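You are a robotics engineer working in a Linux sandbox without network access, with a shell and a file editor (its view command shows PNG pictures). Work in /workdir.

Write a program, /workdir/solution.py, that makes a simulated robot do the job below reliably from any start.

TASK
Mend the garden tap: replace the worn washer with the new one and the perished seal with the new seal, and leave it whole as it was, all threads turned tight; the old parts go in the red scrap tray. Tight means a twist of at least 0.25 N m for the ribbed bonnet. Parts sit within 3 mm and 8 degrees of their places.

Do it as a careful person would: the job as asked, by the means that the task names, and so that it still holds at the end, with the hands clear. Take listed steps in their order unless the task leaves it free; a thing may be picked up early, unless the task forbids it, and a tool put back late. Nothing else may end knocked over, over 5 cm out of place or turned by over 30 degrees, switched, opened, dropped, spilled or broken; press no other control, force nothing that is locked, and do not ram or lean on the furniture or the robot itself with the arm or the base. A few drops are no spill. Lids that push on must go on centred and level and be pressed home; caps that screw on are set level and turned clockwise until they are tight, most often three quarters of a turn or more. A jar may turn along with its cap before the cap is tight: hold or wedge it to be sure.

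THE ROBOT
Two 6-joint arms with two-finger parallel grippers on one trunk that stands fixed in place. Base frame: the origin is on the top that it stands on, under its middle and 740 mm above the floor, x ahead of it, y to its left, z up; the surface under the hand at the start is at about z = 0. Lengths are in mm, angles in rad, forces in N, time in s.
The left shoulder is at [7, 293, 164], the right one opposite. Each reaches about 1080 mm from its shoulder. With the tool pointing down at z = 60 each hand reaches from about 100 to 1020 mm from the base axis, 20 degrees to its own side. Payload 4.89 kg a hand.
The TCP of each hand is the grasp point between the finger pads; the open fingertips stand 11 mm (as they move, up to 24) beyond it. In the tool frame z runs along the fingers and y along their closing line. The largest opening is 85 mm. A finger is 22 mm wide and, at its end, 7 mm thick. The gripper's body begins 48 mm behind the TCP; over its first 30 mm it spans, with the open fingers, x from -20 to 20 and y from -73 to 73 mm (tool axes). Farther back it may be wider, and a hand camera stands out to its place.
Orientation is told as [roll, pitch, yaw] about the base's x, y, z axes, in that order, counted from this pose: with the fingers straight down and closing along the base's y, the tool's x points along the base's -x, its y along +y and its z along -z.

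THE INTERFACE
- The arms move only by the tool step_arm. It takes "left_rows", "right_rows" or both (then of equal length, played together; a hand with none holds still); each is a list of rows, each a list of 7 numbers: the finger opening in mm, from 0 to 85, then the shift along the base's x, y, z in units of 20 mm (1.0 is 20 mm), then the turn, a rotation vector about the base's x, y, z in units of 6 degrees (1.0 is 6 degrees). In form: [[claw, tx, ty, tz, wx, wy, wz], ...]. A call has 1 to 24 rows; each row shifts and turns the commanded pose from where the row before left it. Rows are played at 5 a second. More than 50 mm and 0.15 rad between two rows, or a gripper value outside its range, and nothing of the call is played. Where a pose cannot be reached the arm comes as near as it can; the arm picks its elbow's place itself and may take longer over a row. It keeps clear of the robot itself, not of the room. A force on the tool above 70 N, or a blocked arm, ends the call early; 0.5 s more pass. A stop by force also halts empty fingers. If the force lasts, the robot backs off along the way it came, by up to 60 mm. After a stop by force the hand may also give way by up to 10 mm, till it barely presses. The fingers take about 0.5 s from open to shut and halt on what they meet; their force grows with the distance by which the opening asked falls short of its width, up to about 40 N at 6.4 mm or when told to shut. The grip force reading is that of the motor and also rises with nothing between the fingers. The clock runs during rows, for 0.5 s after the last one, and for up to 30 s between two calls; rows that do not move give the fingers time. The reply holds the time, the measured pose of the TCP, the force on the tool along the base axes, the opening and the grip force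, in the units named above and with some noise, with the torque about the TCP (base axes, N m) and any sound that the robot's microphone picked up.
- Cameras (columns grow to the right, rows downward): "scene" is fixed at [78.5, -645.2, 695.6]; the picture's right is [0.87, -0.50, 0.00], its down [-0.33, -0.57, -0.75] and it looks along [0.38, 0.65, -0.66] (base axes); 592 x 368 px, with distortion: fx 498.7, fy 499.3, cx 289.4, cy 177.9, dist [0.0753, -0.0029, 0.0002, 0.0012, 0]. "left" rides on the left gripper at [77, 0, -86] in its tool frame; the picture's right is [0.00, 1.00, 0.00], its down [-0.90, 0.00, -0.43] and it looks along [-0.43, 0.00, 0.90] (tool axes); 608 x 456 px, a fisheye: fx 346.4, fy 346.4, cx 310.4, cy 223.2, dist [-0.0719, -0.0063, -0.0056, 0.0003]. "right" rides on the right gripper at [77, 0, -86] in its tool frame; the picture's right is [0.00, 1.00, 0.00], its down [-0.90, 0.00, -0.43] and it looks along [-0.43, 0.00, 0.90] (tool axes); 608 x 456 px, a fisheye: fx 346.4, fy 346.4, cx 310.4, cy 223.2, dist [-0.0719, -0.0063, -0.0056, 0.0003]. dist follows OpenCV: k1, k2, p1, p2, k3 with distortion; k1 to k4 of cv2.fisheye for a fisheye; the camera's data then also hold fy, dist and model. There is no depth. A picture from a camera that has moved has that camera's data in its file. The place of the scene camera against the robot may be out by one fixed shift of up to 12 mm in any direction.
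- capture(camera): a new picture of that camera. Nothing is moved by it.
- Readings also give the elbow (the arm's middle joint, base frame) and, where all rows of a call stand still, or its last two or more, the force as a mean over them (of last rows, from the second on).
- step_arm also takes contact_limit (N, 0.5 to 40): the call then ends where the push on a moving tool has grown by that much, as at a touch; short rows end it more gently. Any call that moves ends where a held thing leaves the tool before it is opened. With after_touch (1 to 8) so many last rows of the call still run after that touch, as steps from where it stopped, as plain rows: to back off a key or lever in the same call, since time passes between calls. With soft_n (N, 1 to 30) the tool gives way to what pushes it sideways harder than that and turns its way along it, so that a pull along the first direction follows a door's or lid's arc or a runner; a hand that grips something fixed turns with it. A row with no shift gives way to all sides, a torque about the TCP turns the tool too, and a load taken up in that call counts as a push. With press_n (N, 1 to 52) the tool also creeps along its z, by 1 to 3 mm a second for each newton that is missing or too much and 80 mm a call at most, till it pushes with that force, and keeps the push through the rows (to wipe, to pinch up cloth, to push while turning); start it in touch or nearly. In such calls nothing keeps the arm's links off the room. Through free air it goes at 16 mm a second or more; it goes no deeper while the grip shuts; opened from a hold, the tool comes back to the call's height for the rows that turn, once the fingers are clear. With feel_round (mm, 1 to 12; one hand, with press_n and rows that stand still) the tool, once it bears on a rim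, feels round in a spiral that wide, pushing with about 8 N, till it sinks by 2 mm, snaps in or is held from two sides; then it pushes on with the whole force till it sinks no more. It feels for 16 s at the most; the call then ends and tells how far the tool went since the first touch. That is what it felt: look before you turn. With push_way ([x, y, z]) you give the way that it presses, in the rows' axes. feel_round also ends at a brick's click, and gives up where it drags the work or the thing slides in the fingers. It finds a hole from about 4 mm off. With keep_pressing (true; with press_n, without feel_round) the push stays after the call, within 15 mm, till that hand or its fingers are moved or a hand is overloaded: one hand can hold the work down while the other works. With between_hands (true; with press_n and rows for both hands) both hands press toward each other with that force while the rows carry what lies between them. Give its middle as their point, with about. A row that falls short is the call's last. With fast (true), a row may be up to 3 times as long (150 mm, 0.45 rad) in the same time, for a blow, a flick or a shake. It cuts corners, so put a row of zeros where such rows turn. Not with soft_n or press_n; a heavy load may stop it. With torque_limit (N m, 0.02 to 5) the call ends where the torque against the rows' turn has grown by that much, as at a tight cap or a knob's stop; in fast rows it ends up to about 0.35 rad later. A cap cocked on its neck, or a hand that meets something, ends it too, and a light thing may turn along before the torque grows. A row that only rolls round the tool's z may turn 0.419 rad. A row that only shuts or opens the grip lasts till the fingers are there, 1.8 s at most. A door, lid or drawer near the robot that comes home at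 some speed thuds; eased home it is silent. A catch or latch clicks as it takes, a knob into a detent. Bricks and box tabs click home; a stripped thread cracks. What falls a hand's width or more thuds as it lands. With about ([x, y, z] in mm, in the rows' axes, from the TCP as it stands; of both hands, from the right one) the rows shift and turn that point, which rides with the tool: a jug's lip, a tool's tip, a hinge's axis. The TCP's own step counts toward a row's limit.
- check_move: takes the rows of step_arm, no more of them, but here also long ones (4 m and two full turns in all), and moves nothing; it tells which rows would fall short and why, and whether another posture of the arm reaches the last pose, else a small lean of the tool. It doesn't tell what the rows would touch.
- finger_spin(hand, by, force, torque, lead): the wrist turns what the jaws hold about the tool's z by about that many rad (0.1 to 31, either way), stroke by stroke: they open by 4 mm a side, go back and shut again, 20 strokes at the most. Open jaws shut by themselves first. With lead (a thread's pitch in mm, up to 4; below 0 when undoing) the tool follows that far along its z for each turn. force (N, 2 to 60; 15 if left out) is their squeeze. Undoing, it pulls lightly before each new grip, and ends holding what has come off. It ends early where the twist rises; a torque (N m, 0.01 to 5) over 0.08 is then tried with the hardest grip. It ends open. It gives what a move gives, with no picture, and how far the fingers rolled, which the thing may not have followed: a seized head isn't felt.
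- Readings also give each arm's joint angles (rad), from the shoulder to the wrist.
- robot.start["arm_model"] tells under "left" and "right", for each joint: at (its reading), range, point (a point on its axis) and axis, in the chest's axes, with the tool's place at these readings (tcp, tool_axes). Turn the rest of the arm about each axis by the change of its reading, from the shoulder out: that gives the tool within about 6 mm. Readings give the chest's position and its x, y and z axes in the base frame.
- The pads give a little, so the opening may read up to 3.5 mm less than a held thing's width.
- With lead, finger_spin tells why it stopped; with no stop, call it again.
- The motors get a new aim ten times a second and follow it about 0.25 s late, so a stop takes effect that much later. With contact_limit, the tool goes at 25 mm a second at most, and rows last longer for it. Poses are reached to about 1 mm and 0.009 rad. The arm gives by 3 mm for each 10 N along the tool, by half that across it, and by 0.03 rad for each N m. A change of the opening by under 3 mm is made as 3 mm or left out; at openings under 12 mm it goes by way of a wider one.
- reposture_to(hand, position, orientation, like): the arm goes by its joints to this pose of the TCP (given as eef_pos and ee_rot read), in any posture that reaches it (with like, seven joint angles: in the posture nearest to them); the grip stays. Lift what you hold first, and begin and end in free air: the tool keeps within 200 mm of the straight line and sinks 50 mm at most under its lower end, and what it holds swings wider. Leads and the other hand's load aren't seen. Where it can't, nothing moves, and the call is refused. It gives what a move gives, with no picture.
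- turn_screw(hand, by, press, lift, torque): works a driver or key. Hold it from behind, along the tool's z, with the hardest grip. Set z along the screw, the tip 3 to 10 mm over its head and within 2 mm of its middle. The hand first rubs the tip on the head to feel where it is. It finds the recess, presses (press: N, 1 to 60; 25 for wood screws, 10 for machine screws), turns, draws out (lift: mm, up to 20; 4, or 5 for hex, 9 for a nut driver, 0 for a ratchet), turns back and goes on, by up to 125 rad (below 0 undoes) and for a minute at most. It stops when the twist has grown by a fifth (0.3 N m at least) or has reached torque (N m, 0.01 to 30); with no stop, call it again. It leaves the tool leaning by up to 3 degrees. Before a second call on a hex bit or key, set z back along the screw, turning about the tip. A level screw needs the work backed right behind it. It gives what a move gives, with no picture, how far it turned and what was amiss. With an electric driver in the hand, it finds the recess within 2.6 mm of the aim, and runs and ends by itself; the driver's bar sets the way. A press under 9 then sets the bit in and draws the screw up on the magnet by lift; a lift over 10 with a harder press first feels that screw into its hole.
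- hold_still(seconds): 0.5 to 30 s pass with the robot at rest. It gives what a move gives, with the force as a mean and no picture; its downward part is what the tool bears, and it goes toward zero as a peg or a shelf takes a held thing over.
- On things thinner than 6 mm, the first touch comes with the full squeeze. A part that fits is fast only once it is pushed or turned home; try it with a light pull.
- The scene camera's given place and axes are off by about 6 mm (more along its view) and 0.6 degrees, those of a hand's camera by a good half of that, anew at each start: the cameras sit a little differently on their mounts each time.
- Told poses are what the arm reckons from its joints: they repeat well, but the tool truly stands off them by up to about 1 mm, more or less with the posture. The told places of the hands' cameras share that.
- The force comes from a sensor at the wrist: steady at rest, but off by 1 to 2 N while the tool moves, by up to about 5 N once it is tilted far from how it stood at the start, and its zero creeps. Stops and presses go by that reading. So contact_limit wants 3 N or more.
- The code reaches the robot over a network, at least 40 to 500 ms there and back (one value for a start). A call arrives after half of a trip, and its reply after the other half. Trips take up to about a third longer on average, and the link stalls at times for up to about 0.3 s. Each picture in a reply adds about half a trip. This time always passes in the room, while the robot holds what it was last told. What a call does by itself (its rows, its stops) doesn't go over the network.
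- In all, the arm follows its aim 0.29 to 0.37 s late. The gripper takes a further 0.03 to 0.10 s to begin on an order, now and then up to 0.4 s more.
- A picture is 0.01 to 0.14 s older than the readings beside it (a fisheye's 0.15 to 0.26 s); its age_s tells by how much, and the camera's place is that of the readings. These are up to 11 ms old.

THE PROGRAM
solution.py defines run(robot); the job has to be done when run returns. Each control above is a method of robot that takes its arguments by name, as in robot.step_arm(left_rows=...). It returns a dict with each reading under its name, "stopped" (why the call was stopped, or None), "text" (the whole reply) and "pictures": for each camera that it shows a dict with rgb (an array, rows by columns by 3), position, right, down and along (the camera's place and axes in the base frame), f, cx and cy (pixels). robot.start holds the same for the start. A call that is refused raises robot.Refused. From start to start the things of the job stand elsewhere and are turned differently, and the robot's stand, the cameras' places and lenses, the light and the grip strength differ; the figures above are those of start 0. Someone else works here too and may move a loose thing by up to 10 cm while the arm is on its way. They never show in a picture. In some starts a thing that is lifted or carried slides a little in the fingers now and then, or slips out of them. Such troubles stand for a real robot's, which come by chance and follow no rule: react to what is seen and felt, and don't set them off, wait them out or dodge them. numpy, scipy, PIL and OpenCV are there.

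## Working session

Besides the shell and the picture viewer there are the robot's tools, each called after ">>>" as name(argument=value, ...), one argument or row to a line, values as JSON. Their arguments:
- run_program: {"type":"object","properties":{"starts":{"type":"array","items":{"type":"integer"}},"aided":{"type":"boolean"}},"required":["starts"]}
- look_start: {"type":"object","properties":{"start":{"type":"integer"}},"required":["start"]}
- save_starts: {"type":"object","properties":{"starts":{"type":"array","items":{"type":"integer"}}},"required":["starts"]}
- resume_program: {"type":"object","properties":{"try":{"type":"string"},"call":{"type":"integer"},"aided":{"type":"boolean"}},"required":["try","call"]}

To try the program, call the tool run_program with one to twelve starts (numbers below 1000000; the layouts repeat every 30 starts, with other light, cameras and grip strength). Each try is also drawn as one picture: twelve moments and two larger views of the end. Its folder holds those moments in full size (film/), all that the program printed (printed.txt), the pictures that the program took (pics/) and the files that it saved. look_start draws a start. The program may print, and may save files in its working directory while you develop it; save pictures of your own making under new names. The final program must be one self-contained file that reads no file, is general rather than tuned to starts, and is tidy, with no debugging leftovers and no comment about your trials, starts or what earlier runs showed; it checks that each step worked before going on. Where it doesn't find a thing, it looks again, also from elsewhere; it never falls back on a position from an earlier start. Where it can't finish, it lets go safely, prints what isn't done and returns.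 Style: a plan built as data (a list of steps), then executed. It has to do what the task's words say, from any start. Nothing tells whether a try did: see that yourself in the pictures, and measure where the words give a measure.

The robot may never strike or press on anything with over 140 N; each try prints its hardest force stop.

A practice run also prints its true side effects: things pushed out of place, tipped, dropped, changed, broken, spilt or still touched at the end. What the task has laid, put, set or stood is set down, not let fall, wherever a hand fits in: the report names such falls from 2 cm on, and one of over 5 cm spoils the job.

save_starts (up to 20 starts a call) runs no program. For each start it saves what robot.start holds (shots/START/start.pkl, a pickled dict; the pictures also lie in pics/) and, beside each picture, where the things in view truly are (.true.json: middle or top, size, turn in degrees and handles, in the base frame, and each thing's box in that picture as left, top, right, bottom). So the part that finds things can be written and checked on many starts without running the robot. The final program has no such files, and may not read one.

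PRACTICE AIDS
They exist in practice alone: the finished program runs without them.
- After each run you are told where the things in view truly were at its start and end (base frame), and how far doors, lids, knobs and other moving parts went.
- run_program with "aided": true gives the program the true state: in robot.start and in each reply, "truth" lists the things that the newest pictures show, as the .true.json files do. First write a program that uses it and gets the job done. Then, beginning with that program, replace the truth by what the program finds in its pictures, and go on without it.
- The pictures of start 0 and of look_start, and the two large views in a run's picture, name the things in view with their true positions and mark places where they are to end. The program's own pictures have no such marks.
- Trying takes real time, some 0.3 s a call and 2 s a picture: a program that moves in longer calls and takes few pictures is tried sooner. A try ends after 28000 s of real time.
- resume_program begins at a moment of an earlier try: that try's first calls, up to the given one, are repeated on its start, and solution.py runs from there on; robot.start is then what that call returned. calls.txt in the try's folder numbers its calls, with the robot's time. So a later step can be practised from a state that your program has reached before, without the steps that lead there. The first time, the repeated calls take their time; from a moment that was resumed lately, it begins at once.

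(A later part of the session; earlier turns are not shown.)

```bash
cd /workdir; cat src/wrap.py src/x2.py src/x3.py; cat dev/lg.sh dev/f.sh; ls dev; ls runs/062_start269
```

```text
# ---------------------------------------------------------------- development wrapper
import pickle, traceback, builtins, functools
np.set_printoptions(suppress=True, precision=2, linewidth=220)
_LOG = open('log.txt', 'a', buffering=1)
def P(*a): builtins.print(*a, file=_LOG)
class Proxy:
    def __init__(s, r):
        s.r = r; s.start = r.start; s.Refused = r.Refused; s.n = 0; s.calls = 0; s.truth = None; s.last = r.start
    def __getattr__(s, name):
        def call(**k):
            s.calls += 1
            d = getattr(s.r, name)(**k)
            if name == 'check_move':
                P(f'  #{s.calls} check', d['text'][:150].replace('\n', ' ')); return d
            if name == 'capture':
                s.n += 1; p = d['pictures'][k['camera']]; p['id'] = s.n
                rec = {'pic': p, 'mount': None, 'truth': d.get('truth'), 'pos': s.last['right_eef_pos'], 'rot': s.last['right_ee_rot'], 'width': s.last['right_width']}
                pickle.dump(rec, open(f'p{s.n:03d}.pkl', 'wb')); s.truth = d.get('truth')
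                T = [(t['name'].split()[-1][:7] if 'seal' not in t['name'] and 'washer' not in t['name'] else t['name'][:3] + t['name'].split()[-1][:4], [int(v) for v in t['centre']], t['tilt']) for t in (d.get('truth') or []) if 'centre' in t and not any(w in t['name'] for w in ('leaflet', 'oil', 'dish'))]
                P(f'  #{s.calls} PIC {s.n}', ' '.join(f'{a}{b}{"/" + str(c) if c else ""}'.replace(' ', '') for a, b, c in T)); return d
            s.last = d
            side = 'left' if 'left_rows' in k else 'right'
            ex = [l[:110] for l in d['text'].split('\n') if l and not l.startswith(('left_', 'right_', 'time', 'chest', 'head')) and 'allow a turn' not in l and 'so far' not in l]
            o = {a: b for a, b in k.items() if not a.endswith('_rows')}
            P(f'  #{s.calls} {name[:4]}{len(k.get(side + "_rows", []))} t{d["time"]:.0f}', d[side + '_eef_pos'], d[side + '_ee_rot'], 'F', d[side + '_wrist_force'], 'Tz', d[side + '_torque'][2], 'w', d[side + '_width'], o or '', ex or '')
            return d
        return call
def _short(v):
    if isinstance(v, (str, int, bool, type(None))): return v
    if isinstance(v, (float, np.floating)): return round(float(v), 2)
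    if isinstance(v, np.ndarray): return np.round(v, 2).tolist() if v.size < 10 else 'arr'
    if isinstance(v, (tuple, list)): return [_short(x) for x in v[:8]]
    if hasattr(v, 'name'): return v.name
    if hasattr(v, 'score'): return ('FIT', _short(v.foot), _short(v.axis), _short(np.degrees(v.tilt)), _short(v.score), _short(v.alone), _short(v.seen))
    return type(v).__name__
_STEPS = [s[1].__name__ for s in globals().get('PLAN', [])]
def _save(job, name):
    st = {k: v for k, v in vars(job).items() if k not in ('robot', 'hand')}
    st['parts'] = {n: {k: v for k, v in vars(p).items() if k != 'shape'} for n, p in job.parts.items()}
    st['held'] = job.held.name if job.held else None
    st['aim'] = job.hand.aim; st['opening'] = job.hand.opening
    for k in ('free', 'room'): st[k] = None if st[k] is None else np.float16(st[k])
    pickle.dump(st, open(f'state{job.robot.calls:03d}.pkl', 'wb')); P('STATE after', name, 'call', job.robot.calls)
def _restore(job, path):
    st = pickle.load(open(path, 'rb'))
    for n, d in st.pop('parts').items():
        vars(job.parts[n]).update({k: d[k] for k in ('foot', 'axis', 'twist', 'place')})
        if d['place'] == 'tap' and n != 'new seal': job.parts[n].foot = at(st['tap'], job.parts[n].seat)
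    job.hand.aim = st.pop('aim'); job.hand.opening = st.pop('opening'); h = st.pop('held'); job.held = job.parts[h] if h else None
    for k in ('free', 'room'): st[k] = np.float64(st[k])
    if st['room'].min() >= 0: st['room'] = st['room'] - CELL * ndimage.distance_transform_edt(st['room'] == 0)
    st.setdefault('balked', []); vars(job).update(st)
def _trace(cls, names):
    for n in names:
        f = getattr(cls, n)
        def g(self, *a, _f=f, _n=n, **k):
            P('>', _n, _short(a) if _n != 'choose' else '', {x: _short(y) for x, y in k.items()} or '')
            try: r = _f(self, *a, **k)
            except Exception as e:
                P('<!', _n, repr(e), '' if isinstance(e, Trouble) else traceback.format_exc()); raise
            if r is not None: P('<', _n, _short(r))
            if _n == 'survey': P('SURVEY', self.mount[:3], np.degrees(self.mount[3:]), self.tap, self.heading, self.tray, self.bobbin, self.parts['new washer'].foot)
            if _n in ('sight', 'study', 'on_neck'): P('   AT', a[0].name, a[0].place, a[0].foot + a[0].axis * a[0].shape.height / 2, 'tilt', round(np.degrees(tilt_of(a[0].axis))), 'way', round(np.degrees(bearing(a[0].axis))), getattr(Fit, 'last', ''))
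            if _n == 'gauge_held_seal': P('   HELD', self.in_hand(), Fit.last)
            if _n in _STEPS: _save(self, _n)
            return r
        setattr(cls, n, g)
if 'Bench' in globals():
    for c in (Bench, Handling, Repair):
        if c: _trace(c, [n for n, f in vars(c).items() if callable(f) and not n.startswith('_') and n not in globals().get('QUIET', ('look','rise','mid_yaw','lean_at','obstacles','yaws','tap_top','cruise','route','go','align','descend','on_bench','floor_at','in_hand','carrying','check_hold','astride','views_from','as_it_was','chart','on_tap','woods','clutter','crowding','on_bench','strays','aslant','views_round','yaw_along','free_spots','gaps','ways_down','balks','hooking','lose','on_bobbin'))])
    PLAN = [(t, getattr(Repair, a.__name__), *r) for t, a, *r in PLAN]
_fi = Fit.__init__
def _fi2(self, *a, **k):
    _fi(self, *a, **k); Fit.last = f'[sc {self.score:.2f} al {self.alone:.2f} seen {self.seen:.2f} ov {self.overlap:.2f}]'
Fit.__init__ = _fi2
_run = globals().get('dev_run') or run
def run(robot):
    try: _run(Proxy(robot))
    except Exception:
        P(traceback.format_exc()); builtins.print(traceback.format_exc()[-600:])

import os, random
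_run0 = run
class Dropper:
    def __init__(s, r):
        s.r = r; s.start = r.start; s.Refused = r.Refused; s.job = None; s.left = None; s.part = None; s.count = 0
        s.rnd = random.Random(int(os.getcwd().split('start')[-1]))
        names = list(tap_parts()); s.rnd.shuffle(names); s.todo = {n: s.rnd.choice([1, 1, 2] if 'seal' not in n and n != 'new washer' else [1]) for n in [n for n in names if n != "handwheel"][:3]}
    def __getattr__(s, name):
        if name != 'step_arm': return getattr(s.r, name)
        def call(**k):
            job = s.job; rows = k.get('right_rows')
            if not job or not rows: return s.r.step_arm(**k)
            if job.held is not s.part:
                s.part = job.held; s.left = None
                if s.part and s.part.name in s.todo:
                    s.todo[s.part.name] -= 1
                    if s.todo[s.part.name] == 0: s.left = s.rnd.randint(2, 14); s.z0 = job.hand.aim[2]; s.up = False
            if s.left is not None and 'contact_limit' not in k:
                z = job.hand.aim[2]
                for i, r in enumerate(rows):
                    z += 20 * r[3]; s.up = s.up or z > s.z0 + 17
                    s.left -= s.up
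                    if s.left <= 0:
                        cut = [list(q) for q in rows[:i + 3]] + [[0] * 7] * 2
                        cut = cut[:i] + [[s.part.opening] + q[1:] for q in cut[i:]]
                        d = dict(s.r.step_arm(right_rows=cut[-24:] if len(cut) <= 24 else cut[:24])); s.left = None
                        P('DROP', s.part.name, d['right_eef_pos'])
                        d['stopped'] = 'left'; d['text'] += ' the held thing left the tool'
                        return d
            return s.r.step_arm(**k)
        return call
_init0 = Bench.__init__
def _init1(self, robot): _init0(self, robot); robot.job = self
Bench.__init__ = _init1
def dev_run(robot): _run0(Dropper(robot))

def dev_run(robot):
    s = int(os.getcwd().split('start')[-1]); run_, call, name, first, last = CASES[s]
    job = Repair.__new__(Repair); job.robot = robot; job.hand = Hand(robot, 'right'); job.parts = tap_parts()
    aim = job.hand.aim.copy()
    _restore(job, f'/workdir/runs/{run_}_start{s}/state{call:03d}.pkl')
    job.hand.aim = aim; job.held = None; job.balked = []
    if name: job.lose(job.parts[name], job.hand.point)
    for title, action, *arguments in PLAN[first:last]:
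        for _ in range(TRIES):
            trouble = attempt(action, job, *arguments)
            if trouble is None: break
            print(title, trouble)
            if attempt(job.recover): attempt(job.let_go)
import os
CASES = {209: ('057', 131, 'worn washer', 6, 7)}
#!/bin/bash
# lg.sh run from-pattern lines : compact log
awk -v p="$2" -v n="$3" 'f==0 && $0~p {f=1} f==1 && n-->0' /workdir/runs/$1/log.txt | grep -v -e "check every row is in reach" -e "^> choose" -e "^> inspect" -e "^> free_spot" -e "^< over " | sed -e "s/stopped in row \([0-9]*\) (right hand): the force on the tool changed by as much as was asked; the commanded pose now /TOUCH \1/" -e "s/'contact_limit'/cl/" -e 's/, /,/g' -e 's/\[0\.0[0-9]*,-\?0\.0[0-9]*,/[~,/; s/\[-0\.0[0-9]*,-\?0\.0[0-9]*,/[~,/' | cut -c1-${4:-200}
#!/bin/bash
# keep only the named things of the PIC lines
python3 -c "
import sys,re
keep=sys.argv[1:]
for l in sys.stdin:
    if ' PIC ' in l:
        w=l.split(); l='  '+' '.join(w[:3]+[x for x in w[3:] if any(x.startswith(k) for k in keep)])+'\n'
    sys.stdout.write(l)" "$@"
base.py
crop.py
e1.py
e10.py
e11.py
e12.py
e13.py
e14.py
e15.py
e16.py
e2.py
e3.py
e4.py
e5.py
e6.py
e7.py
e8.py
e9.py
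ed.py
f.sh
lay.py
lg.sh
m1.py
m10.py
m11.py
m12.py
m13.py
m14.py
m15.py
m2.py
m3.py
m4.py
m5.py
m6.py
m7.py
m8.py
m9.py
mont.py
mount0.npy
mounts.pkl
pm.py
t1.py
t2.py
t3.py
t4.py
t5.py
t6.py
t7.py
t8.py
t9.py
vl.py
w1.py
w10.py
w11.py
w12.py
w13.py
w14.py
w15.py
w2.py
w3.py
w4.py
w5.py
w6.py
w7.py
w8.py
w9.py
calls.txt
film
film.png
log.txt
p001.pkl
p002.pkl
p003.pkl
p004.pkl
p005.pkl
p006.pkl
p007.pkl
p008.pkl
p009.pkl
p010.pkl
p011.pkl
p012.pkl
p013.pkl
p014.pkl
p015.pkl
p016.pkl
p017.pkl
p018.pkl
p019.pkl
p020.pkl
p021.pkl
p022.pkl
p023.pkl
p024.pkl
p025.pkl
p026.pkl
p027.pkl
p028.pkl
p029.pkl
p030.pkl
p031.pkl
p032.pkl
p033.pkl
p034.pkl
p035.pkl
p036.pkl
p037.pkl
p038.pkl
p039.pkl
p040.pkl
p041.pkl
p042.pkl
p043.pkl
p044.pkl
p045.pkl
p046.pkl
p047.pkl
p048.pkl
p049.pkl
p050.pkl
p051.pkl
p052.pkl
p053.pkl
p054.pkl
p055.pkl
p056.pkl
p057.pkl
p058.pkl
p059.pkl
p060.pkl
p061.pkl
p062.pkl
p063.pkl
p064.pkl
p065.pkl
p066.pkl
p067.pkl
p068.pkl
p069.pkl
p070.pkl
p071.pkl
p072.pkl
p073.pkl
p074.pkl
p075.pkl
p076.pkl
p077.pkl
p078.pkl
p079.pkl
p080.pkl
p081.pkl
p082.pkl
p083.pkl
p084.pkl
p085.pkl
p086.pkl
p087.pkl
p088.pkl
p089.pkl
p090.pkl
p091.pkl
p092.pkl
p093.pkl
p094.pkl
p095.pkl
p096.pkl
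p097.pkl
p098.pkl
p099.pkl
p100.pkl
p101.pkl
p102.pkl
p103.pkl
p104.pkl
p105.pkl
p106.pkl
p107.pkl
p108.pkl
p109.pkl
pics
printed.txt
solution.py
state003.pkl
state027.pkl
state041.pkl
state083.pkl
state095.pkl
state134.pkl
state151.pkl
state186.pkl
state315.pkl
state629.pkl
state646.pkl
state658.pkl
state718.pkl
state741.pkl
state743.pkl
```

```bash
cd /workdir; cat runs/062_start269/printed.txt; grep -n -e DROP -e '^<!' -e "AT " -e SURVEY runs/062_start269/log.txt | cut -c1-200 | head -60
```

```text
take out the worn washer and ease the new seal up on its bobbin: the worn washer slipped out of the fingers
put in the new washer: the new washer slipped out of the fingers
put in the new washer: the arm did not get there
screw the bonnet on tight: the bonnet slipped out of the fingers
The tap is mended.
31:SURVEY [0.71 0.37 0.14] [ 0.01  0.24 -0.14] [ 218.69 -150.      0.  ] 1.5707963267948966 [ 312.86 -139.85    4.  ] [ 238.46 -329.46   21.  ] [ 397.59 -202.98    0.  ]
158:DROP worn washer [218.1, -149.7, 178.1]
161:<! study Trouble('the worn washer slipped out of the fingers') 
162:<! search Trouble('the worn washer slipped out of the fingers') 
163:<! locate Trouble('the worn washer slipped out of the fingers') 
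164:<! find_new_seal Trouble('the worn washer slipped out of the fingers') 
165:<! raise_new_seal Trouble('the worn washer slipped out of the fingers') 
195:   AT new seal bench [ 238.54 -328.4    21.89] tilt 2 way 26 [sc 1.00 al 1.00 seen 1.00 ov 0.79]
238:   AT worn washer bench [ 239.12 -328.94   38.5 ] tilt 0 way 0 [sc 1.00 al 1.00 seen 0.97 ov 0.98]
265:   AT worn washer tray [ 315.76 -109.75   20.5 ] tilt 0 way 0 [sc 0.99 al 1.00 seen 0.93 ov 0.94]
318:   AT old seal tray [ 308.19 -166.07    6.2 ] tilt 0 way 0 [sc 0.99 al 1.00 seen 1.00 ov 0.84]
339:   AT new seal bench [ 242.48 -325.8    23.82] tilt 9 way 38 [sc 1.00 al 1.00 seen 1.00 ov 0.81]
374:   AT new seal bench [ 251.15 -322.64   23.52] tilt 10 way 16 [sc 1.00 al 1.00 seen 1.00 ov 0.79]
407:   AT new seal bench [ 265.14 -320.89   22.63] tilt 23 way 0 [sc 1.00 al 1.00 seen 1.00 ov 0.79]
443:   AT new seal bench [ 301.08 -342.43    8.09] tilt 13 way -42 [sc 1.00 al 1.00 seen 1.00 ov 0.82]
487:   AT new seal lost [219.9   40.38   0.  ] tilt 0 way 0 [sc 0.00 al 1.00 seen 1.00 ov 0.00]
505:   AT new seal bench [ 301.71 -343.44    8.44] tilt 13 way -41 [sc 1.00 al 1.00 seen 1.00 ov 0.81]
542:   AT new seal tap [ 219.79 -150.44  100.96] tilt 26 way -59 [sc 0.98 al 0.74 seen 0.75 ov 0.65]
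554:   AT new washer bench [ 398.25 -203.54   16.5 ] tilt 0 way 0 [sc 1.00 al 1.00 seen 1.00 ov 0.89]
565:DROP new washer [218.4, -149.2, 158.8]
568:<! offer Trouble('the new washer slipped out of the fingers') 
569:<! drop_in Trouble('the new washer slipped out of the fingers') 
598:   AT new washer lost [ 218.69 -150.    104.5 ] tilt 0 way 0 [sc 1.00 al 1.00 seen 1.00 ov 0.89]
615:   AT new washer bench [ 260.07 -111.71    7.34] tilt 102 way 72 [sc 0.97 al 0.88 seen 0.46 ov 0.71]
645:   AT new washer bench [ 258.98 -112.36   16.29] tilt 117 way 62 [sc 0.97 al 0.86 seen 0.44 ov 0.82]
677:   AT new washer bench [ 261.62 -112.95    7.34] tilt 102 way 68 [sc 0.97 al 0.85 seen 0.35 ov 0.70]
709:   AT new washer bench [ 261.62 -112.18   12.7 ] tilt 131 way 72 [sc 0.99 al 1.00 seen 0.31 ov 0.93]
738:   AT new washer bench [ 263.85 -110.86    7.34] tilt 102 way -101 [sc 0.89 al 0.96 seen 0.39 ov 0.72]
770:   AT new washer bench [ 261.72 -108.73    7.34] tilt 102 way -117 [sc 0.93 al 0.96 seen 0.46 ov 0.79]
796:<! put_aside Trouble('the arm did not get there') 
797:<! winkle_out Trouble('the arm did not get there') 
798:<! locate Trouble('the arm did not get there') 
799:<! fetch Trouble('the arm did not get there') 
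800:<! drop_in Trouble('the arm did not get there') 
833:   AT new washer tray [ 274.1  -117.14   11.34] tilt 102 way 66 [sc 0.97 al 1.00 seen 0.75 ov 0.86]
863:   AT new washer tray [ 283.13 -120.37   11.34] tilt 102 way 76 [sc 0.95 al 1.00 seen 0.70 ov 0.83]
894:   AT new washer tray [ 295.69 -121.6    11.34] tilt 102 way 92 [sc 0.96 al 1.00 seen 0.72 ov 0.83]
925:   AT new washer tray [ 296.1  -121.77   11.34] tilt 102 way 92 [sc 0.95 al 1.00 seen 0.71 ov 0.82]
956:   AT new washer tray [ 311.58 -117.9    11.34] tilt 102 way 119 [sc 0.98 al 1.00 seen 0.70 ov 0.87]
987:   AT new washer tray [ 321.56 -109.99   11.34] tilt 102 way 129 [sc 0.99 al 1.00 seen 0.67 ov 0.89]
1031:   AT new washer bench [222.04  57.07   7.34] tilt 102 way 93 [sc 0.98 al 1.00 seen 0.70 ov 0.91]
1075:   AT new washer bench [221.26  40.68  16.5 ] tilt 0 way 0 [sc 1.00 al 1.00 seen 1.00 ov 0.90]
1087:   AT new washer bench [221.14  40.19  16.5 ] tilt 0 way 0 [sc 1.00 al 1.00 seen 1.00 ov 0.90]
1112:   AT new seal tap [ 219.73 -150.82  100.11] tilt 27 way -55 [sc 0.98 al 1.00 seen 0.73 ov 0.81]
1128:   AT new seal tap [ 218.93 -150.52   90.97] tilt 1 way -61 [sc 0.98 al 1.00 seen 0.65 ov 0.84]
1142:   AT spindle bench [309.38  -8.51  30.25] tilt 0 way 0 [sc 0.98 al 1.00 seen 1.00 ov 0.90]
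1171:   AT bonnet bench [ 328.56 -264.53   18.5 ] tilt 0 way 0 [sc 1.00 al 1.00 seen 0.98 ov 0.94]
1182:DROP bonnet [273.0, -207.3, 206.1]
1185:<! offer Trouble('the bonnet slipped out of the fingers') 
1186:<! screw_on_bonnet Trouble('the bonnet slipped out of the fingers') 
1208:   AT bonnet bench [ 289.03 -223.13   18.5 ] tilt 0 way 0 [sc 1.00 al 1.00 seen 0.96 ov 0.94]
1219:   AT bonnet bench [ 289.2  -223.44   18.5 ] tilt 0 way 0 [sc 1.00 al 1.00 seen 0.98 ov 0.95]
1271:   AT handwheel bench [ 124.38 -104.24   11.25] tilt 0 way 0 [sc 1.00 al 1.00 seen 1.00 ov 0.94]
```

View /workdir/runs/062_start269/film.png

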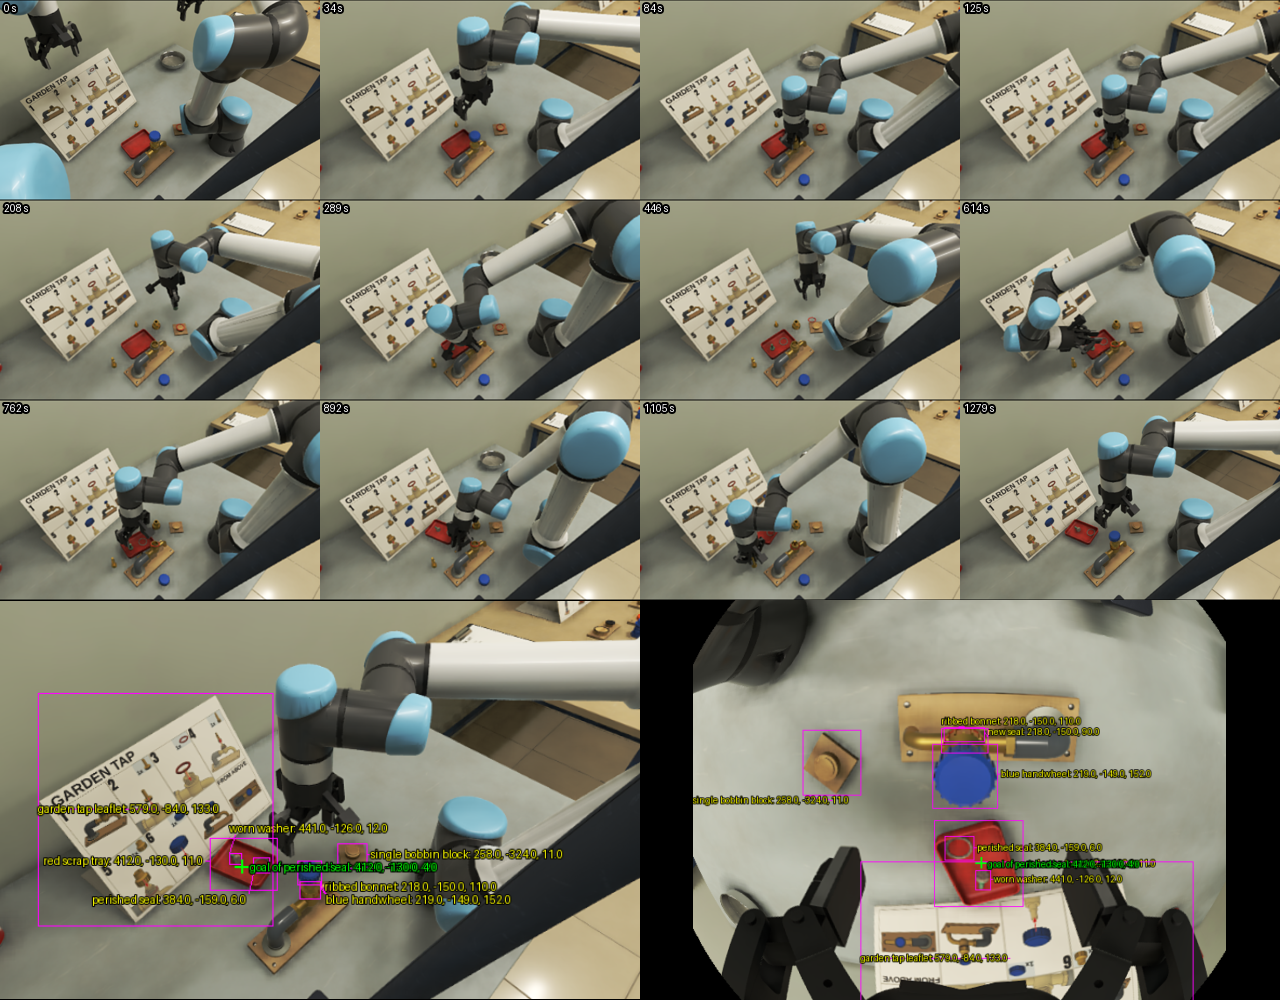

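```bash
cd /workdir; sed -n 325,445p runs/062_start269/log.txt | grep -v "check every" | dev/f.sh newseal block | cut -c1-210
```

```text
> study ['new seal', [238.54, -328.4, 21.89]] 
  #187 step1 t334 [309.5, -165.3, 156.5] [-0.002, 0.003, 2.356] F [0.8, 0.1, -1.1] Tz 0.0 w 17.9  
  #189 step6 t337 [262.2, -316.2, 134.2] [0.2, -0.01, 2.089] F [0.0, 0.7, 0.1] Tz 0.0 w 70.5  
  #190 PIC 23 newseal[241,-326,22]/9 block[238,-329,11]
  #192 step9 t340 [262.8, -316.2, 134.7] [-0.089, 0.173, -0.01] F [0.0, 0.9, -0.4] Tz 0.0 w 70.5  
  #193 PIC 24 newseal[241,-326,22]/9 block[238,-329,11]
  #195 step9 t343 [262.4, -316.3, 135.7] [-0.107, -0.169, -2.082] F [-0.5, 0.3, -0.5] Tz 0.01 w 70.5  
  #196 PIC 25 newseal[241,-326,22]/9 block[238,-329,11]
> recognise [['View', 'View', 'View'], 'new seal', [238.54, -328.4, 21.89]] 
< recognise ('FIT', [242.48, -325.8, 23.82], [0.13, 0.1, 0.99], 9.19, 1.0, 1.0, 1.0)
< study ['View', 'View', 'View']
   AT new seal bench [ 242.48 -325.8    23.82] tilt 9 way 38 [sc 1.00 al 1.00 seen 1.00 ov 0.81]
< search ['View', 'View', 'View']
< locate ['View', 'View', 'View']
< find_new_seal -2.27
> take_by_wall ['new seal', -2.27] 
> choose  
< choose [234.78, -331.89, 47.63, -0.96, -0.08, 0.16]
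  #198 step13 t353 [234.1, -331.6, 67.4] [-0.18, 0.026, -0.962] F [-0.7, 0.3, -0.5] Tz 0.01 w 17.9  
  #199 step2 t354 [235.3, -331.7, 67.5] [-0.168, 0.019, -0.962] F [-0.5, 0.2, -0.2] Tz 0.0 w 17.9  
  #200 step2 t355 [234.7, -332.2, 67.5] [-0.168, 0.019, -0.962] F [0.0, 0.5, -0.5] Tz 0.0 w 17.9  
  #201 step17 t358 [235.0, -332.2, 47.9] [-0.168, 0.019, -0.962] F [-0.4, -0.3, 0.9] Tz -0.02 w 17.9 {'contact_limit': 3.0} ['stopped in row 11 (right hand): the force on the tool changed by as much as was aske
  #202 step1 t359 [235.0, -332.2, 47.9] [-0.168, 0.019, -0.962] F [-0.4, -0.4, 0.9] Tz -0.02 w 17.9  
> grasp ['new seal'] 
  #203 step2 t361 [235.0, -332.2, 48.4] [-0.169, 0.019, -0.962] F [-0.3, -0.4, 1.6] Tz -0.02 w 0.0  
  #204 step2 t362 [235.6, -332.1, 49.6] [-0.168, 0.021, -0.962] F [0.0, 0.2, 3.7] Tz -0.02 w 17.9  
< grasp False
< take_by_wall False
> find_new_seal [] 
> locate ['new seal'] 
> search ['new seal'] 
> study ['new seal', [242.48, -325.8, 23.82]] 
  #205 step3 t364 [233.9, -332.1, 156.2] [-0.166, 0.019, -0.962] F [-0.5, 0.8, -1.4] Tz -0.01 w 17.9  
  #207 step11 t367 [264.3, -314.9, 135.4] [-0.099, -0.147, -2.085] F [-0.2, 0.6, -0.5] Tz 0.01 w 69.9  
  #208 PIC 26 newseal[250,-323,21]/11 block[245,-324,11]
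  #210 step9 t370 [264.2, -314.6, 135.5] [-0.085, 0.159, -0.01] F [0.2, 0.4, -0.5] Tz 0.01 w 69.9  
  #211 PIC 27 newseal[250,-323,21]/11 block[245,-324,11]
  #213 step9 t374 [264.2, -314.6, 135.0] [0.175, -0.002, 2.094] F [0.0, 0.4, -0.7] Tz -0.01 w 69.9  
  #214 PIC 28 newseal[250,-323,21]/11 block[245,-324,11]
> recognise [['View', 'View', 'View'], 'new seal', [242.48, -325.8, 23.82]] 
< recognise ('FIT', [251.15, -322.64, 23.52], [0.17, 0.05, 0.98], 10.25, 1.0, 1.0, 1.0)
< study ['View', 'View', 'View']
   AT new seal bench [ 251.15 -322.64   23.52] tilt 10 way 16 [sc 1.00 al 1.00 seen 1.00 ov 0.79]
< search ['View', 'View', 'View']
< locate ['View', 'View', 'View']
< find_new_seal -2.37
> take_by_wall ['new seal', -2.37] 
> choose  
< choose [240.12, -320.88, 47.47, 1.55, -0.06, 0.12]
  #216 step8 t383 [239.8, -321.1, 67.6] [0.124, 0.065, 1.555] F [0.7, 0.5, -0.2] Tz -0.01 w 18.5  
  #217 step17 t386 [240.7, -320.8, 48.0] [0.122, 0.065, 1.555] F [0.3, 0.6, 0.8] Tz 0.0 w 18.5 {'contact_limit': 3.0} ['stopped in row 10 (right hand): the force on the tool changed by as much as was asked; the
  #218 step1 t387 [240.7, -320.8, 48.1] [0.122, 0.065, 1.555] F [0.3, 0.6, 0.9] Tz 0.01 w 18.5  
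> grasp ['new seal'] 
  #219 step2 t388 [240.8, -321.0, 49.5] [0.122, 0.065, 1.555] F [0.1, 0.6, 4.4] Tz 0.02 w 0.0  
  #220 step2 t390 [241.5, -320.8, 50.8] [0.12, 0.063, 1.555] F [0.1, 1.0, 3.3] Tz -0.01 w 17.9  
< grasp False
< take_by_wall False
> find_new_seal [] 
> locate ['new seal'] 
> search ['new seal'] 
> study ['new seal', [251.15, -322.64, 23.52]] 
  #221 step3 t392 [240.4, -321.0, 155.3] [0.121, 0.065, 1.555] F [-0.2, 0.9, -0.8] Tz 0.0 w 17.9  
  #223 step6 t394 [267.5, -313.9, 135.5] [0.136, -0.009, 2.1] F [0.2, 0.1, -0.6] Tz 0.01 w 69.9  
  #224 PIC 29 newseal[264,-321,20]/24 block[256,-321,11]
  #226 step9 t397 [267.5, -314.0, 135.1] [-0.066, 0.121, -0.005] F [-0.1, 0.5, -0.1] Tz 0.02 w 69.9  
  #227 PIC 30 newseal[264,-321,20]/24 block[256,-321,11]
  #229 step9 t401 [268.0, -314.1, 135.0] [-0.075, -0.117, -2.091] F [-0.4, 0.1, -0.4] Tz -0.01 w 69.9  
  #230 PIC 31 newseal[264,-321,20]/24 block[256,-321,11]
> recognise [['View', 'View', 'View'], 'new seal', [251.15, -322.64, 23.52]] 
< recognise ('FIT', [265.14, -320.89, 22.63], [0.39, -0.0, 0.92], 23.1, 1.0, 1.0, 1.0)
< study ['View', 'View', 'View']
   AT new seal bench [ 265.14 -320.89   22.63] tilt 23 way 0 [sc 1.00 al 1.00 seen 1.00 ov 0.79]
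< search ['View', 'View', 'View']
< locate ['View', 'View', 'View']
< find_new_seal -0.31
> take_by_wall ['new seal', -0.31] 
> choose  
< choose [255.21, -312.39, 46.73, 0.99, -0.04, 0.08]
  #232 step24 t413 [253.6, -311.8, 155.8] [0.04, 0.072, 0.995] F [0.5, 0.0, -0.7] Tz -0.01 w 18.5  
  #233 step3 t414 [254.2, -312.0, 67.3] [0.04, 0.072, 0.997] F [-0.3, 0.3, 0.2] Tz -0.01 w 18.5  
  #234 step2 t415 [255.6, -312.0, 66.1] [0.049, 0.07, 0.996] F [0.2, -0.6, -0.8] Tz 0.0 w 18.5  
  #235 step2 t417 [254.9, -313.0, 66.2] [0.049, 0.07, 0.996] F [0.5, 0.2, -0.8] Tz -0.01 w 18.5  
  #236 step17 t420 [255.6, -312.9, 46.9] [0.049, 0.07, 0.996] F [0.2, 0.1, -0.1] Tz -0.02 w 18.5 {'contact_limit': 3.0} ['stopped in row 11 (right hand): the force on the tool changed by as much as was asked; t
  #237 step1 t421 [255.5, -312.9, 46.9] [0.049, 0.07, 0.996] F [0.3, 0.3, 0.1] Tz -0.01 w 18.5  
> grasp ['new seal'] 
  #238 step2 t422 [255.4, -313.3, 47.6] [0.049, 0.07, 0.996] F [-0.3, 0.0, -0.6] Tz -0.01 w 0.0  
  #239 step2 t424 [255.4, -313.3, 47.6] [0.049, 0.07, 0.996] F [-0.3, -0.3, -0.5] Tz -0.02 w 17.9  
< grasp False
< take_by_wall False
> find_new_seal [] 
> locate ['new seal'] 
> search ['new seal'] 
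> study ['new seal', [265.14, -320.89, 22.63]] 
  #240 step3 t425 [254.5, -312.8, 155.5] [0.047, 0.07, 0.996] F [0.1, 0.3, -1.1] Tz -0.03 w 17.9  
  #242 step10 t428 [275.2, -316.0, 135.0] [0.078, -0.004, 2.096] F [-0.6, -0.2, 0.0] Tz -0.02 w 69.9  
  #243 PIC 32 newseal[300,-342,6]/166 block[258,-324,11]
  #245 step9 t432 [275.3, -316.1, 135.1] [-0.033, 0.077, -0.001] F [0.7, -0.1, -0.6] Tz -0.02 w 69.9  
  #246 PIC 33 newseal[300,-342,6]/166 block[258,-324,11]
  #248 step9 t435 [274.9, -315.5, 134.9] [-0.043, -0.07, -2.092] F [0.3, 0.5, -0.7] Tz -0.01 w 69.9  
  #249 PIC 34 newseal[300,-342,6]/166 block[258,-324,11]
> recognise [['View', 'View', 'View'], 'new seal', [265.14, -320.89, 22.63]] 
< recognise ('FIT', [301.08, -342.43, 8.09], [0.17, -0.15, 0.97], 13.06, 1.0, 1.0, 1.0)
< study ['View', 'View', 'View']
   AT new seal bench [ 301.08 -342.43    8.09] tilt 13 way -42 [sc 1.00 al 1.00 seen 1.00 ov 0.82]
< search ['View', 'View', 'View']
> winkle_out ['new seal'] 
```

```bash
cd /workdir; for s in 258 256 259 255 252 250; do echo == $s; cat runs/062_start$s/printed.txt; grep -n -e DROP -e "AT " runs/062_start$s/log.txt | cut -c1-130 | head -0; done; grep -n -B12 -A3 "steps farther" runs/062_start258/log.txt | cut -c1-250 | head -60
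```

```text
== 258
hang the new seal on the neck: the new seal slipped out of the fingers
put in the new washer: the new washer slipped out of the fingers
put the spindle back: the spindle slipped out of the fingers
put the spindle back: row 5 steps farther than a row can; nothing moved
The tap is mended.
== 256
unscrew the bonnet: the bonnet slipped out of the fingers
put the perished seal in the scrap tray: the old seal slipped out of the fingers
hang the new seal on the neck: the new seal slipped out of the fingers
put in the new washer: the new washer slipped out of the fingers
put in the new washer: the new washer could not be picked up
put in the new washer: the new washer could not be picked up
put in the new washer: the new washer could not be picked up
Not done: put in the new washer; lay the new seal on its seat; put the spindle back; screw the bonnet on tight; press the handwheel on; take the hand clear
== 259
unscrew the bonnet: the bonnet slipped out of the fingers
unscrew the bonnet: the bonnet is not to be seen
unscrew the bonnet: the bonnet is not to be seen
unscrew the bonnet: the bonnet is not to be seen
Not done: unscrew the bonnet; lift out the spindle; take out the worn washer and ease the new seal up on its bobbin; put the worn washer in the scrap tray; put the perished seal in the scrap tray; hang the new seal on the neck; put in the new washer; lay the new seal on its seat; put the spindle back; screw the bonnet on tight; press the handwheel on; take the hand clear
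== 255
unscrew the bonnet: the bonnet slipped out of the fingers
take out the worn washer and ease the new seal up on its bobbin: the worn washer slipped out of the fingers
take out the worn washer and ease the new seal up on its bobbin: the worn washer slipped out of the fingers
put the perished seal in the scrap tray: the old seal slipped out of the fingers
put the perished seal in the scrap tray: the old seal is not to be seen
put the perished seal in the scrap tray: the old seal is not to be seen
put the perished seal in the scrap tray: the old seal is not to be seen
Not done: put the perished seal in the scrap tray; hang the new seal on the neck; put in the new washer; lay the new seal on its seat; put the spindle back; screw the bonnet on tight; press the handwheel on; take the hand clear
== 252
unscrew the bonnet: the bonnet slipped out of the fingers
take out the worn washer and ease the new seal up on its bobbin: the worn washer slipped out of the fingers
take out the worn washer and ease the new seal up on its bobbin: the worn washer slipped out of the fingers
take out the worn washer and ease the new seal up on its bobbin: the worn washer slipped out of the fingers
put the perished seal in the scrap tray: the old seal slipped out of the fingers
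put the perished seal in the scrap tray: the old seal is not to be seen
put the perished seal in the scrap tray: the old seal is not to be seen
put the perished seal in the scrap tray: the old seal is not to be seen
Not done: put the perished seal in the scrap tray; hang the new seal on the neck; put in the new washer; lay the new seal on its seat; put the spindle back; screw the bonnet on tight; press the handwheel on; take the hand clear
== 250
lift out the spindle: the spindle slipped out of the fingers
put the perished seal in the scrap tray: the old seal slipped out of the fingers
put in the new washer: the new washer slipped out of the fingers
The tap is mended.
715-  #406 step21 t638 [141.2, -69.9, 169.0] [0.002, -0.701, 0.55] F [0.9, -0.2, 0.8] Tz 0.09 w 32.0  
716-  #407 step2 t639 [140.0, -70.3, 168.8] [0.0, -0.702, 0.551] F [1.0, -0.1, 1.0] Tz 0.08 w 32.0  
717-  #408 step24 t645 [140.2, -71.1, 53.8] [0.0, -0.702, 0.551] F [1.0, -0.3, 0.6] Tz 0.11 w 32.0 {'contact_limit': 3.0} 
718-  #409 step11 t648 [140.0, -71.1, 27.0] [0.0, -0.702, 0.551] F [0.8, -0.1, 1.3] Tz 0.07 w 32.0 {'contact_limit': 3.0} 
719-> grasp ['spindle'] 
720-  #410 step2 t649 [139.9, -71.1, 27.0] [0.0, -0.702, 0.543] F [0.7, -0.2, 1.1] Tz 0.1 w 12.8  
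721-< grasp True
722-  #411 step4 t650 [140.2, -70.9, 47.0] [0.0, -0.7, 0.543] F [0.9, -0.6, 0.1] Tz 0.11 w 12.8  
723-> put_aside [] 
724-> choose  
725-  #412 check every row is in reach
726-< choose [166.35, -35.29, 40.23, 2.09, -0.83, -0.48]
727:<! put_aside Refused('row 5 steps farther than a row can; nothing moved') Traceback (most recent call last):
728-  File "solution.py", line 1723, in g
729-    try: r = _f(self, *a, **k)
730-             ~~^^^^^^^^^^^^^^^
--
736-  File "solution.py", line 143, in play
737-    reply = self.robot.step_arm(**self.rows(part), **options)
738-  File "solution.py", line 1658, in call
739-    return s.r.step_arm(**k)
740-           ~~~~~~~~~~~~^^^^^
741-  File "solution.py", line 1677, in call
742-    d = getattr(s.r, name)(**k)
745-           ~~~~~~~~~~~~^^
748:Refused: row 5 steps farther than a row can; nothing moved
749-
750:<! turn_up Refused('row 5 steps farther than a row can; nothing moved') Traceback (most recent call last):
751-  File "solution.py", line 1723, in g
752-    try: r = _f(self, *a, **k)
753-             ~~^^^^^^^^^^^^^^^
--
765-  File "solution.py", line 143, in play
766-    reply = self.robot.step_arm(**self.rows(part), **options)
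767-  File "solution.py", line 1658, in call
768-    return s.r.step_arm(**k)
769-           ~~~~~~~~~~~~^^^^^
770-  File "solution.py", line 1677, in call
771-    d = getattr(s.r, name)(**k)
774-           ~~~~~~~~~~~~^^
777:Refused: row 5 steps farther than a row can; nothing moved
778-
779:<! fetch Refused('row 5 steps farther than a row can; nothing moved') Traceback (most recent call last):
780-  File "solution.py", line 1723, in g
781-    try: r = _f(self, *a, **k)
782-             ~~^^^^^^^^^^^^^^^
--
800-  File "solution.py", line 143, in play
801-    reply = self.robot.step_arm(**self.rows(part), **options)
802-  File "solution.py", line 1658, in call
803-    return s.r.step_arm(**k)
804-           ~~~~~~~~~~~~^^^^^
```

```bash
cd /workdir; sed -n 165,232p runs/062_start269/log.txt | dev/f.sh newseal block | cut -c1-210; ls runs | awk -F'start' '{ if ($2 % 30 == 29) print $0 }'
```

```text
<! raise_new_seal Trouble('the worn washer slipped out of the fingers') 
> recover [] 
> raise_new_seal [] 
> fetch ['worn washer'] 
> grasp_in_tap ['worn washer', -1.57] 
  #104 step2 t198 [218.6, -150.4, 153.3] [-0.002, 0.0, -1.574] F [-0.2, 0.3, -0.3] Tz -0.01 w 24.1  
  #105 step6 t200 [219.0, -150.0, 132.3] [-0.002, 0.0, -1.574] F [0.1, 0.0, 0.2] Tz -0.01 w 24.1 {'contact_limit': 5.0} 
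> grasp ['worn washer'] 
  #106 step2 t202 [218.9, -150.1, 132.2] [-0.002, 0.0, -1.574] F [0.1, 0.1, 0.3] Tz -0.01 w 7.5  
< grasp True
< grasp_in_tap True
> draw_out [] 
  #107 step7 t204 [218.8, -150.0, 158.1] [-0.002, 0.0, -1.574] F [-0.3, 0.1, -0.6] Tz -0.02 w 7.5  
> find_new_seal [] 
> locate ['new seal'] 
> search ['new seal'] 
> study ['new seal', [238.46, -329.46, 21.0]] 
  #108 step1 t205 [218.5, -150.2, 178.4] [-0.002, 0.0, -1.574] F [-0.5, -0.3, -1.2] Tz -0.03 w 7.5  
  #109 check every row is in reach
  #110 step5 t207 [270.2, -313.1, 178.0] [-0.106, -0.167, -2.089] F [-0.6, 0.8, -1.0] Tz 0.01 w 7.5  
  #111 PIC 14 newseal[238,-329,21] block[238,-329,11]
  #112 check every row is in reach
  #113 step7 t210 [270.0, -312.9, 178.0] [-0.092, 0.173, -0.011] F [0.0, 1.0, -1.0] Tz 0.01 w 7.5  
  #114 PIC 15 newseal[238,-329,21] block[238,-329,11]
  #115 check every row is in reach
  #116 step7 t213 [270.5, -313.1, 178.5] [0.199, -0.005, 2.093] F [-0.2, 0.3, -1.1] Tz 0.01 w 7.5  
  #117 PIC 16 newseal[238,-329,21] block[238,-329,11]
> recognise [['View', 'View', 'View'], 'new seal', [238.46, -329.46, 21.0]] 
< recognise ('FIT', [238.54, -328.4, 21.89], [0.04, 0.02, 1.0], 2.39, 1.0, 1.0, 1.0)
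< study ['View', 'View', 'View']
   AT new seal bench [ 238.54 -328.4    21.89] tilt 2 way 26 [sc 1.00 al 1.00 seen 1.00 ov 0.79]
< search ['View', 'View', 'View']
< locate ['View', 'View', 'View']
< find_new_seal -2.23
> over [[238.54, -328.4, 22.0]] 
> choose  
  #118 check every row is in reach
< choose [246.28, -324.48, 65.34, 0.0, -0.09, 0.17]
  #119 step16 t223 [246.3, -324.8, 178.1] [-0.086, 0.175, -0.005] F [-0.1, 1.0, -1.2] Tz 0.01 w 7.5  
< over [246.28, -324.48, 65.34, 0.0, -0.09, 0.17]
> set_down [[246.28, -324.48, 65.34, 0.0, -0.09, 0.17], 'bench'] 
  #120 step3 t225 [246.2, -324.8, 87.7] [-0.086, 0.173, -0.004] F [-0.4, 0.9, -0.1] Tz 0.02 w 7.5  
  #121 step12 t227 [246.1, -324.9, 66.1] [-0.093, 0.169, -0.006] F [-0.1, 0.2, -0.1] Tz 0.0 w 7.5 {'contact_limit': 3.0} ['stopped in row 8 (right hand): the force on the tool changed by as much as was asked; t
> release ['bench'] 
  #122 step2 t228 [246.1, -324.9, 66.1] [-0.093, 0.169, -0.006] F [0.2, 0.4, -0.3] Tz 0.0 w 24.4  
  #123 step3 t230 [246.0, -324.8, 87.1] [-0.093, 0.169, -0.006] F [0.0, 0.7, -0.5] Tz -0.01 w 24.4  
> choose  
  #124 check every row is in reach
< choose [241.48, -326.89, 37.68, 0.38, -0.09, 0.17]
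> choose  
  #125 check every row is in reach
< choose [234.08, -332.8, 45.52, -0.93, -0.09, 0.17]
  #126 step8 t233 [242.0, -327.1, 83.0] [-0.016, 0.195, 0.379] F [-0.6, 0.9, -0.3] Tz 0.01 w 46.4  
  #127 step2 t234 [241.9, -327.1, 82.9] [-0.018, 0.195, 0.379] F [-0.3, 0.7, -0.2] Tz 0.0 w 46.4  
  #128 step2 t236 [241.0, -326.3, 82.9] [-0.016, 0.195, 0.379] F [-0.3, 0.8, -0.7] Tz 0.01 w 46.4  
  #129 step11 t238 [241.1, -326.5, 37.4] [-0.016, 0.195, 0.387] F [-1.1, 0.8, -0.1] Tz 0.04 w 46.4 {'contact_limit': 4.0} 
  #130 step3 t240 [241.0, -326.5, 37.4] [-0.016, 0.195, 0.386] F [-0.6, 1.0, 0.2] Tz 0.03 w 36.8  
  #131 step3 t242 [240.9, -326.2, 41.6] [-0.016, 0.195, 0.386] F [-0.1, 0.2, -1.0] Tz -0.03 w 36.8  
  #132 step3 t243 [244.9, -324.1, 41.5] [-0.016, 0.195, 0.387] F [-0.4, -0.4, -0.8] Tz -0.02 w 36.8  
  #133 step2 t245 [244.9, -324.1, 41.5] [-0.016, 0.195, 0.386] F [-0.5, -0.2, -0.9] Tz -0.01 w 43.9  
  #134 step3 t246 [244.2, -323.9, 86.8] [-0.016, 0.195, 0.387] F [-0.1, 0.0, -1.0] Tz -0.03 w 43.9  
< raise_new_seal True
STATE after raise_new_seal call 134
> scrap_worn_washer [] 
> fetch ['worn washer'] 
> pick_up ['worn washer'] 
> choose  
  #135 check every row is in reach
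043_start59
046_start119
056_start179
057_start209
058_start209
059_start209
060_start239
062_start269
```

```bash
cd /workdir; for s in 252 255; do echo == $s; grep -n -e DROP -e "slipped" -e "left the tool" runs/062_start$s/log.txt | grep -v -e "<! \(study\|search\|locate\|find_new\|over\|offer\|put_\|fetch\|draw\|set_\)" | cut -c1-250; done; dev/lg.sh 062_start259 'DROP' 60 | dev/f.sh bonnet
```

```text
== 252
103:DROP bonnet [267.7, -0.3, 170.3]
108:<! unscrew_bonnet Trouble('the bonnet slipped out of the fingers') 
187:DROP worn washer [386.4, -167.1, 178.0]
194:<! raise_new_seal Trouble('the worn washer slipped out of the fingers') 
246:  #150 step4 t248 [320.4, -102.7, 49.1] [0.002, -0.002, -3.025] F [-0.5, 0.1, -0.9] Tz 0.0 w 0.0  ['stopped in row 4 (right hand): the held thing left the tool; the commanded pose is now the measured one']
249:<! turn_up Trouble('the worn washer slipped out of the fingers') 
251:<! raise_new_seal Trouble('the worn washer slipped out of the fingers') 
290:  #171 step20 t279 [294.1, -114.1, 178.4] [-0.599, 0.258, -0.836] F [-3.9, 1.8, -2.5] Tz 0.24 w 0.0  ['heard: thud', 'stopped in row 14 (right hand): the held thing left the tool; the commanded pose is now the measured one']
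294:<! turn_up Trouble('the worn washer slipped out of the fingers') 
296:<! raise_new_seal Trouble('the worn washer slipped out of the fingers') 
517:DROP old seal [272.4, 36.6, 160.2]
522:<! scrap_old_seal Trouble('the old seal slipped out of the fingers') 
== 255
100:DROP bonnet [268.1, -149.6, 178.3]
104:<! unscrew_bonnet Trouble('the bonnet slipped out of the fingers') 
180:DROP worn washer [338.1, -335.1, 178.1]
187:<! raise_new_seal Trouble('the worn washer slipped out of the fingers') 
240:  #144 step4 t238 [336.2, -245.1, 46.6] [0.005, -0.698, -2.122] F [-2.7, 3.5, 2.4] Tz 0.35 w 0.0  ['stopped in row 4 (right hand): the held thing left the tool; the commanded pose is now the measured one']
243:<! turn_up Trouble('the worn washer slipped out of the fingers') 
245:<! raise_new_seal Trouble('the worn washer slipped out of the fingers') 
534:DROP old seal [275.6, -118.1, 159.9]
539:<! scrap_old_seal Trouble('the old seal slipped out of the fingers') 
DROP bonnet [266.2,-150.5,174.7]
  #76 step2 t128 [266.2,-150.5,174.6] [~,3.088] F [0.0,0.5,0.1] Tz -0.01 w 0.0  
  #77 step2 t130 [266.2,-150.5,174.6] [~,3.088] F [0.3,0.4,0.3] Tz -0.01 w 56.4  
<! draw_out Trouble('the bonnet slipped out of the fingers') 
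<! unscrew_bonnet Trouble('the bonnet slipped out of the fingers') 
> recover [] 
  #78 step1 t130 [266.0,-150.5,203.3] [~,3.088] F [-0.2,0.2,0.7] Tz -0.01 w 56.4  
> unscrew_bonnet [] 
> take_off ['bonnet'] 
> fetch ['bonnet'] 
> grasp_in_tap ['bonnet',-1.57] 
  #79 step14 t134 [265.6,-148.9,186.9] [~,-1.571] F [0.1,0.1,0.9] Tz 0.03 w 56.4  
  #80 step2 t135 [267.0,-150.2,187.1] [~,-1.571] F [-0.2,0.3,0.8] Tz 0.01 w 56.4  
  #81 step2 t136 [266.3,-149.6,186.8] [~,-1.571] F [0.0,0.3,0.8] Tz 0.01 w 56.4  
  #82 step15 t140 [266.3,-149.4,123.8] [~,-1.571] F [0.1,0.4,0.8] Tz 0.0 w 56.4 {cl: 5.0} 
> grasp ['bonnet'] 
  #83 step2 t141 [266.5,-149.6,125.5] [~,-1.569] F [-1.8,-1.2,5.7] Tz 0.03 w 0.0  
  #84 step2 t143 [266.5,-149.6,125.5] [~,-1.571] F [0.1,0.3,0.9] Tz 0.0 w 56.4  
< grasp False
< grasp_in_tap False
> locate ['bonnet'] 
> search ['bonnet'] 
> study ['bonnet',[266.51,-149.83,99.9]] 
  #85 step2 t144 [266.2,-149.7,201.9] [~,-1.571] F [0.2,0.1,0.8] Tz -0.01 w 56.4  
  #87 step3 t145 [266.4,-149.8,203.1] [~,-2.093] F [-0.1,0.3,0.8] Tz 0.0 w 70.5  
  #88 PIC 12
  #90 step7 t148 [266.2,-149.6,202.9] [~,0.0] F [0.5,0.0,0.8] Tz -0.01 w 70.5  
  #91 PIC 13
  #93 step7 t150 [266.4,-149.5,202.8] [~,2.096] F [0.0,0.3,0.6] Tz -0.02 w 70.5  
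  #94 PIC 14
> recognise [['View','View','View'],'bonnet',[266.51,-149.83,99.9]] 
< study []
   AT bonnet lost [ 266.51 -149.83  118.4 ] tilt 0 way 0 [sc 1.00 al 1.00 seen 1.00 ov 0.72]
  #95 step1 t151 [266.4,-149.5,202.8] [~,2.094] F [0.0,0.2,0.7] Tz -0.02 w 70.5  
  #97 step16 t155 [266.4,-149.8,330.3] [~,0.0] F [0.2,0.3,0.4] Tz -0.01 w 85.2  
  #98 PIC 15
  #100 step3 t156 [330.4,-190.2,330.6] [~,0.002] F [-0.2,0.6,0.8] Tz 0.02 w 85.2  
  #101 PIC 16
  #103 step5 t158 [190.0,-170.4,329.7] [~,0.002] F [0.5,0.2,0.8] Tz 0.01 w 85.2  
  #104 PIC 17
  #106 step8 t161 [199.5,130.8,329.1] [~,0.002] F [0.0,-0.1,0.7] Tz 0.01 w 85.2  
  #107 PIC 18
  #109 step4 t163 [330.1,109.9,329.8] [~,-0.007] F [-0.2,0.8,0.9] Tz 0.01 w 85.2  
  #110 PIC 19
> study ['bonnet',[334.06,-106.27,0.0]] 
  #112 step16 t167 [334.0,-106.0,203.0] [~,-2.094] F [0.3,0.5,1.0] Tz 0.0 w 70.5  
  #113 PIC 20
  #115 step7 t169 [334.1,-105.9,202.8] [~,0.002] F [0.1,0.3,1.0] Tz -0.01 w 70.5  
  #116 PIC 21
```

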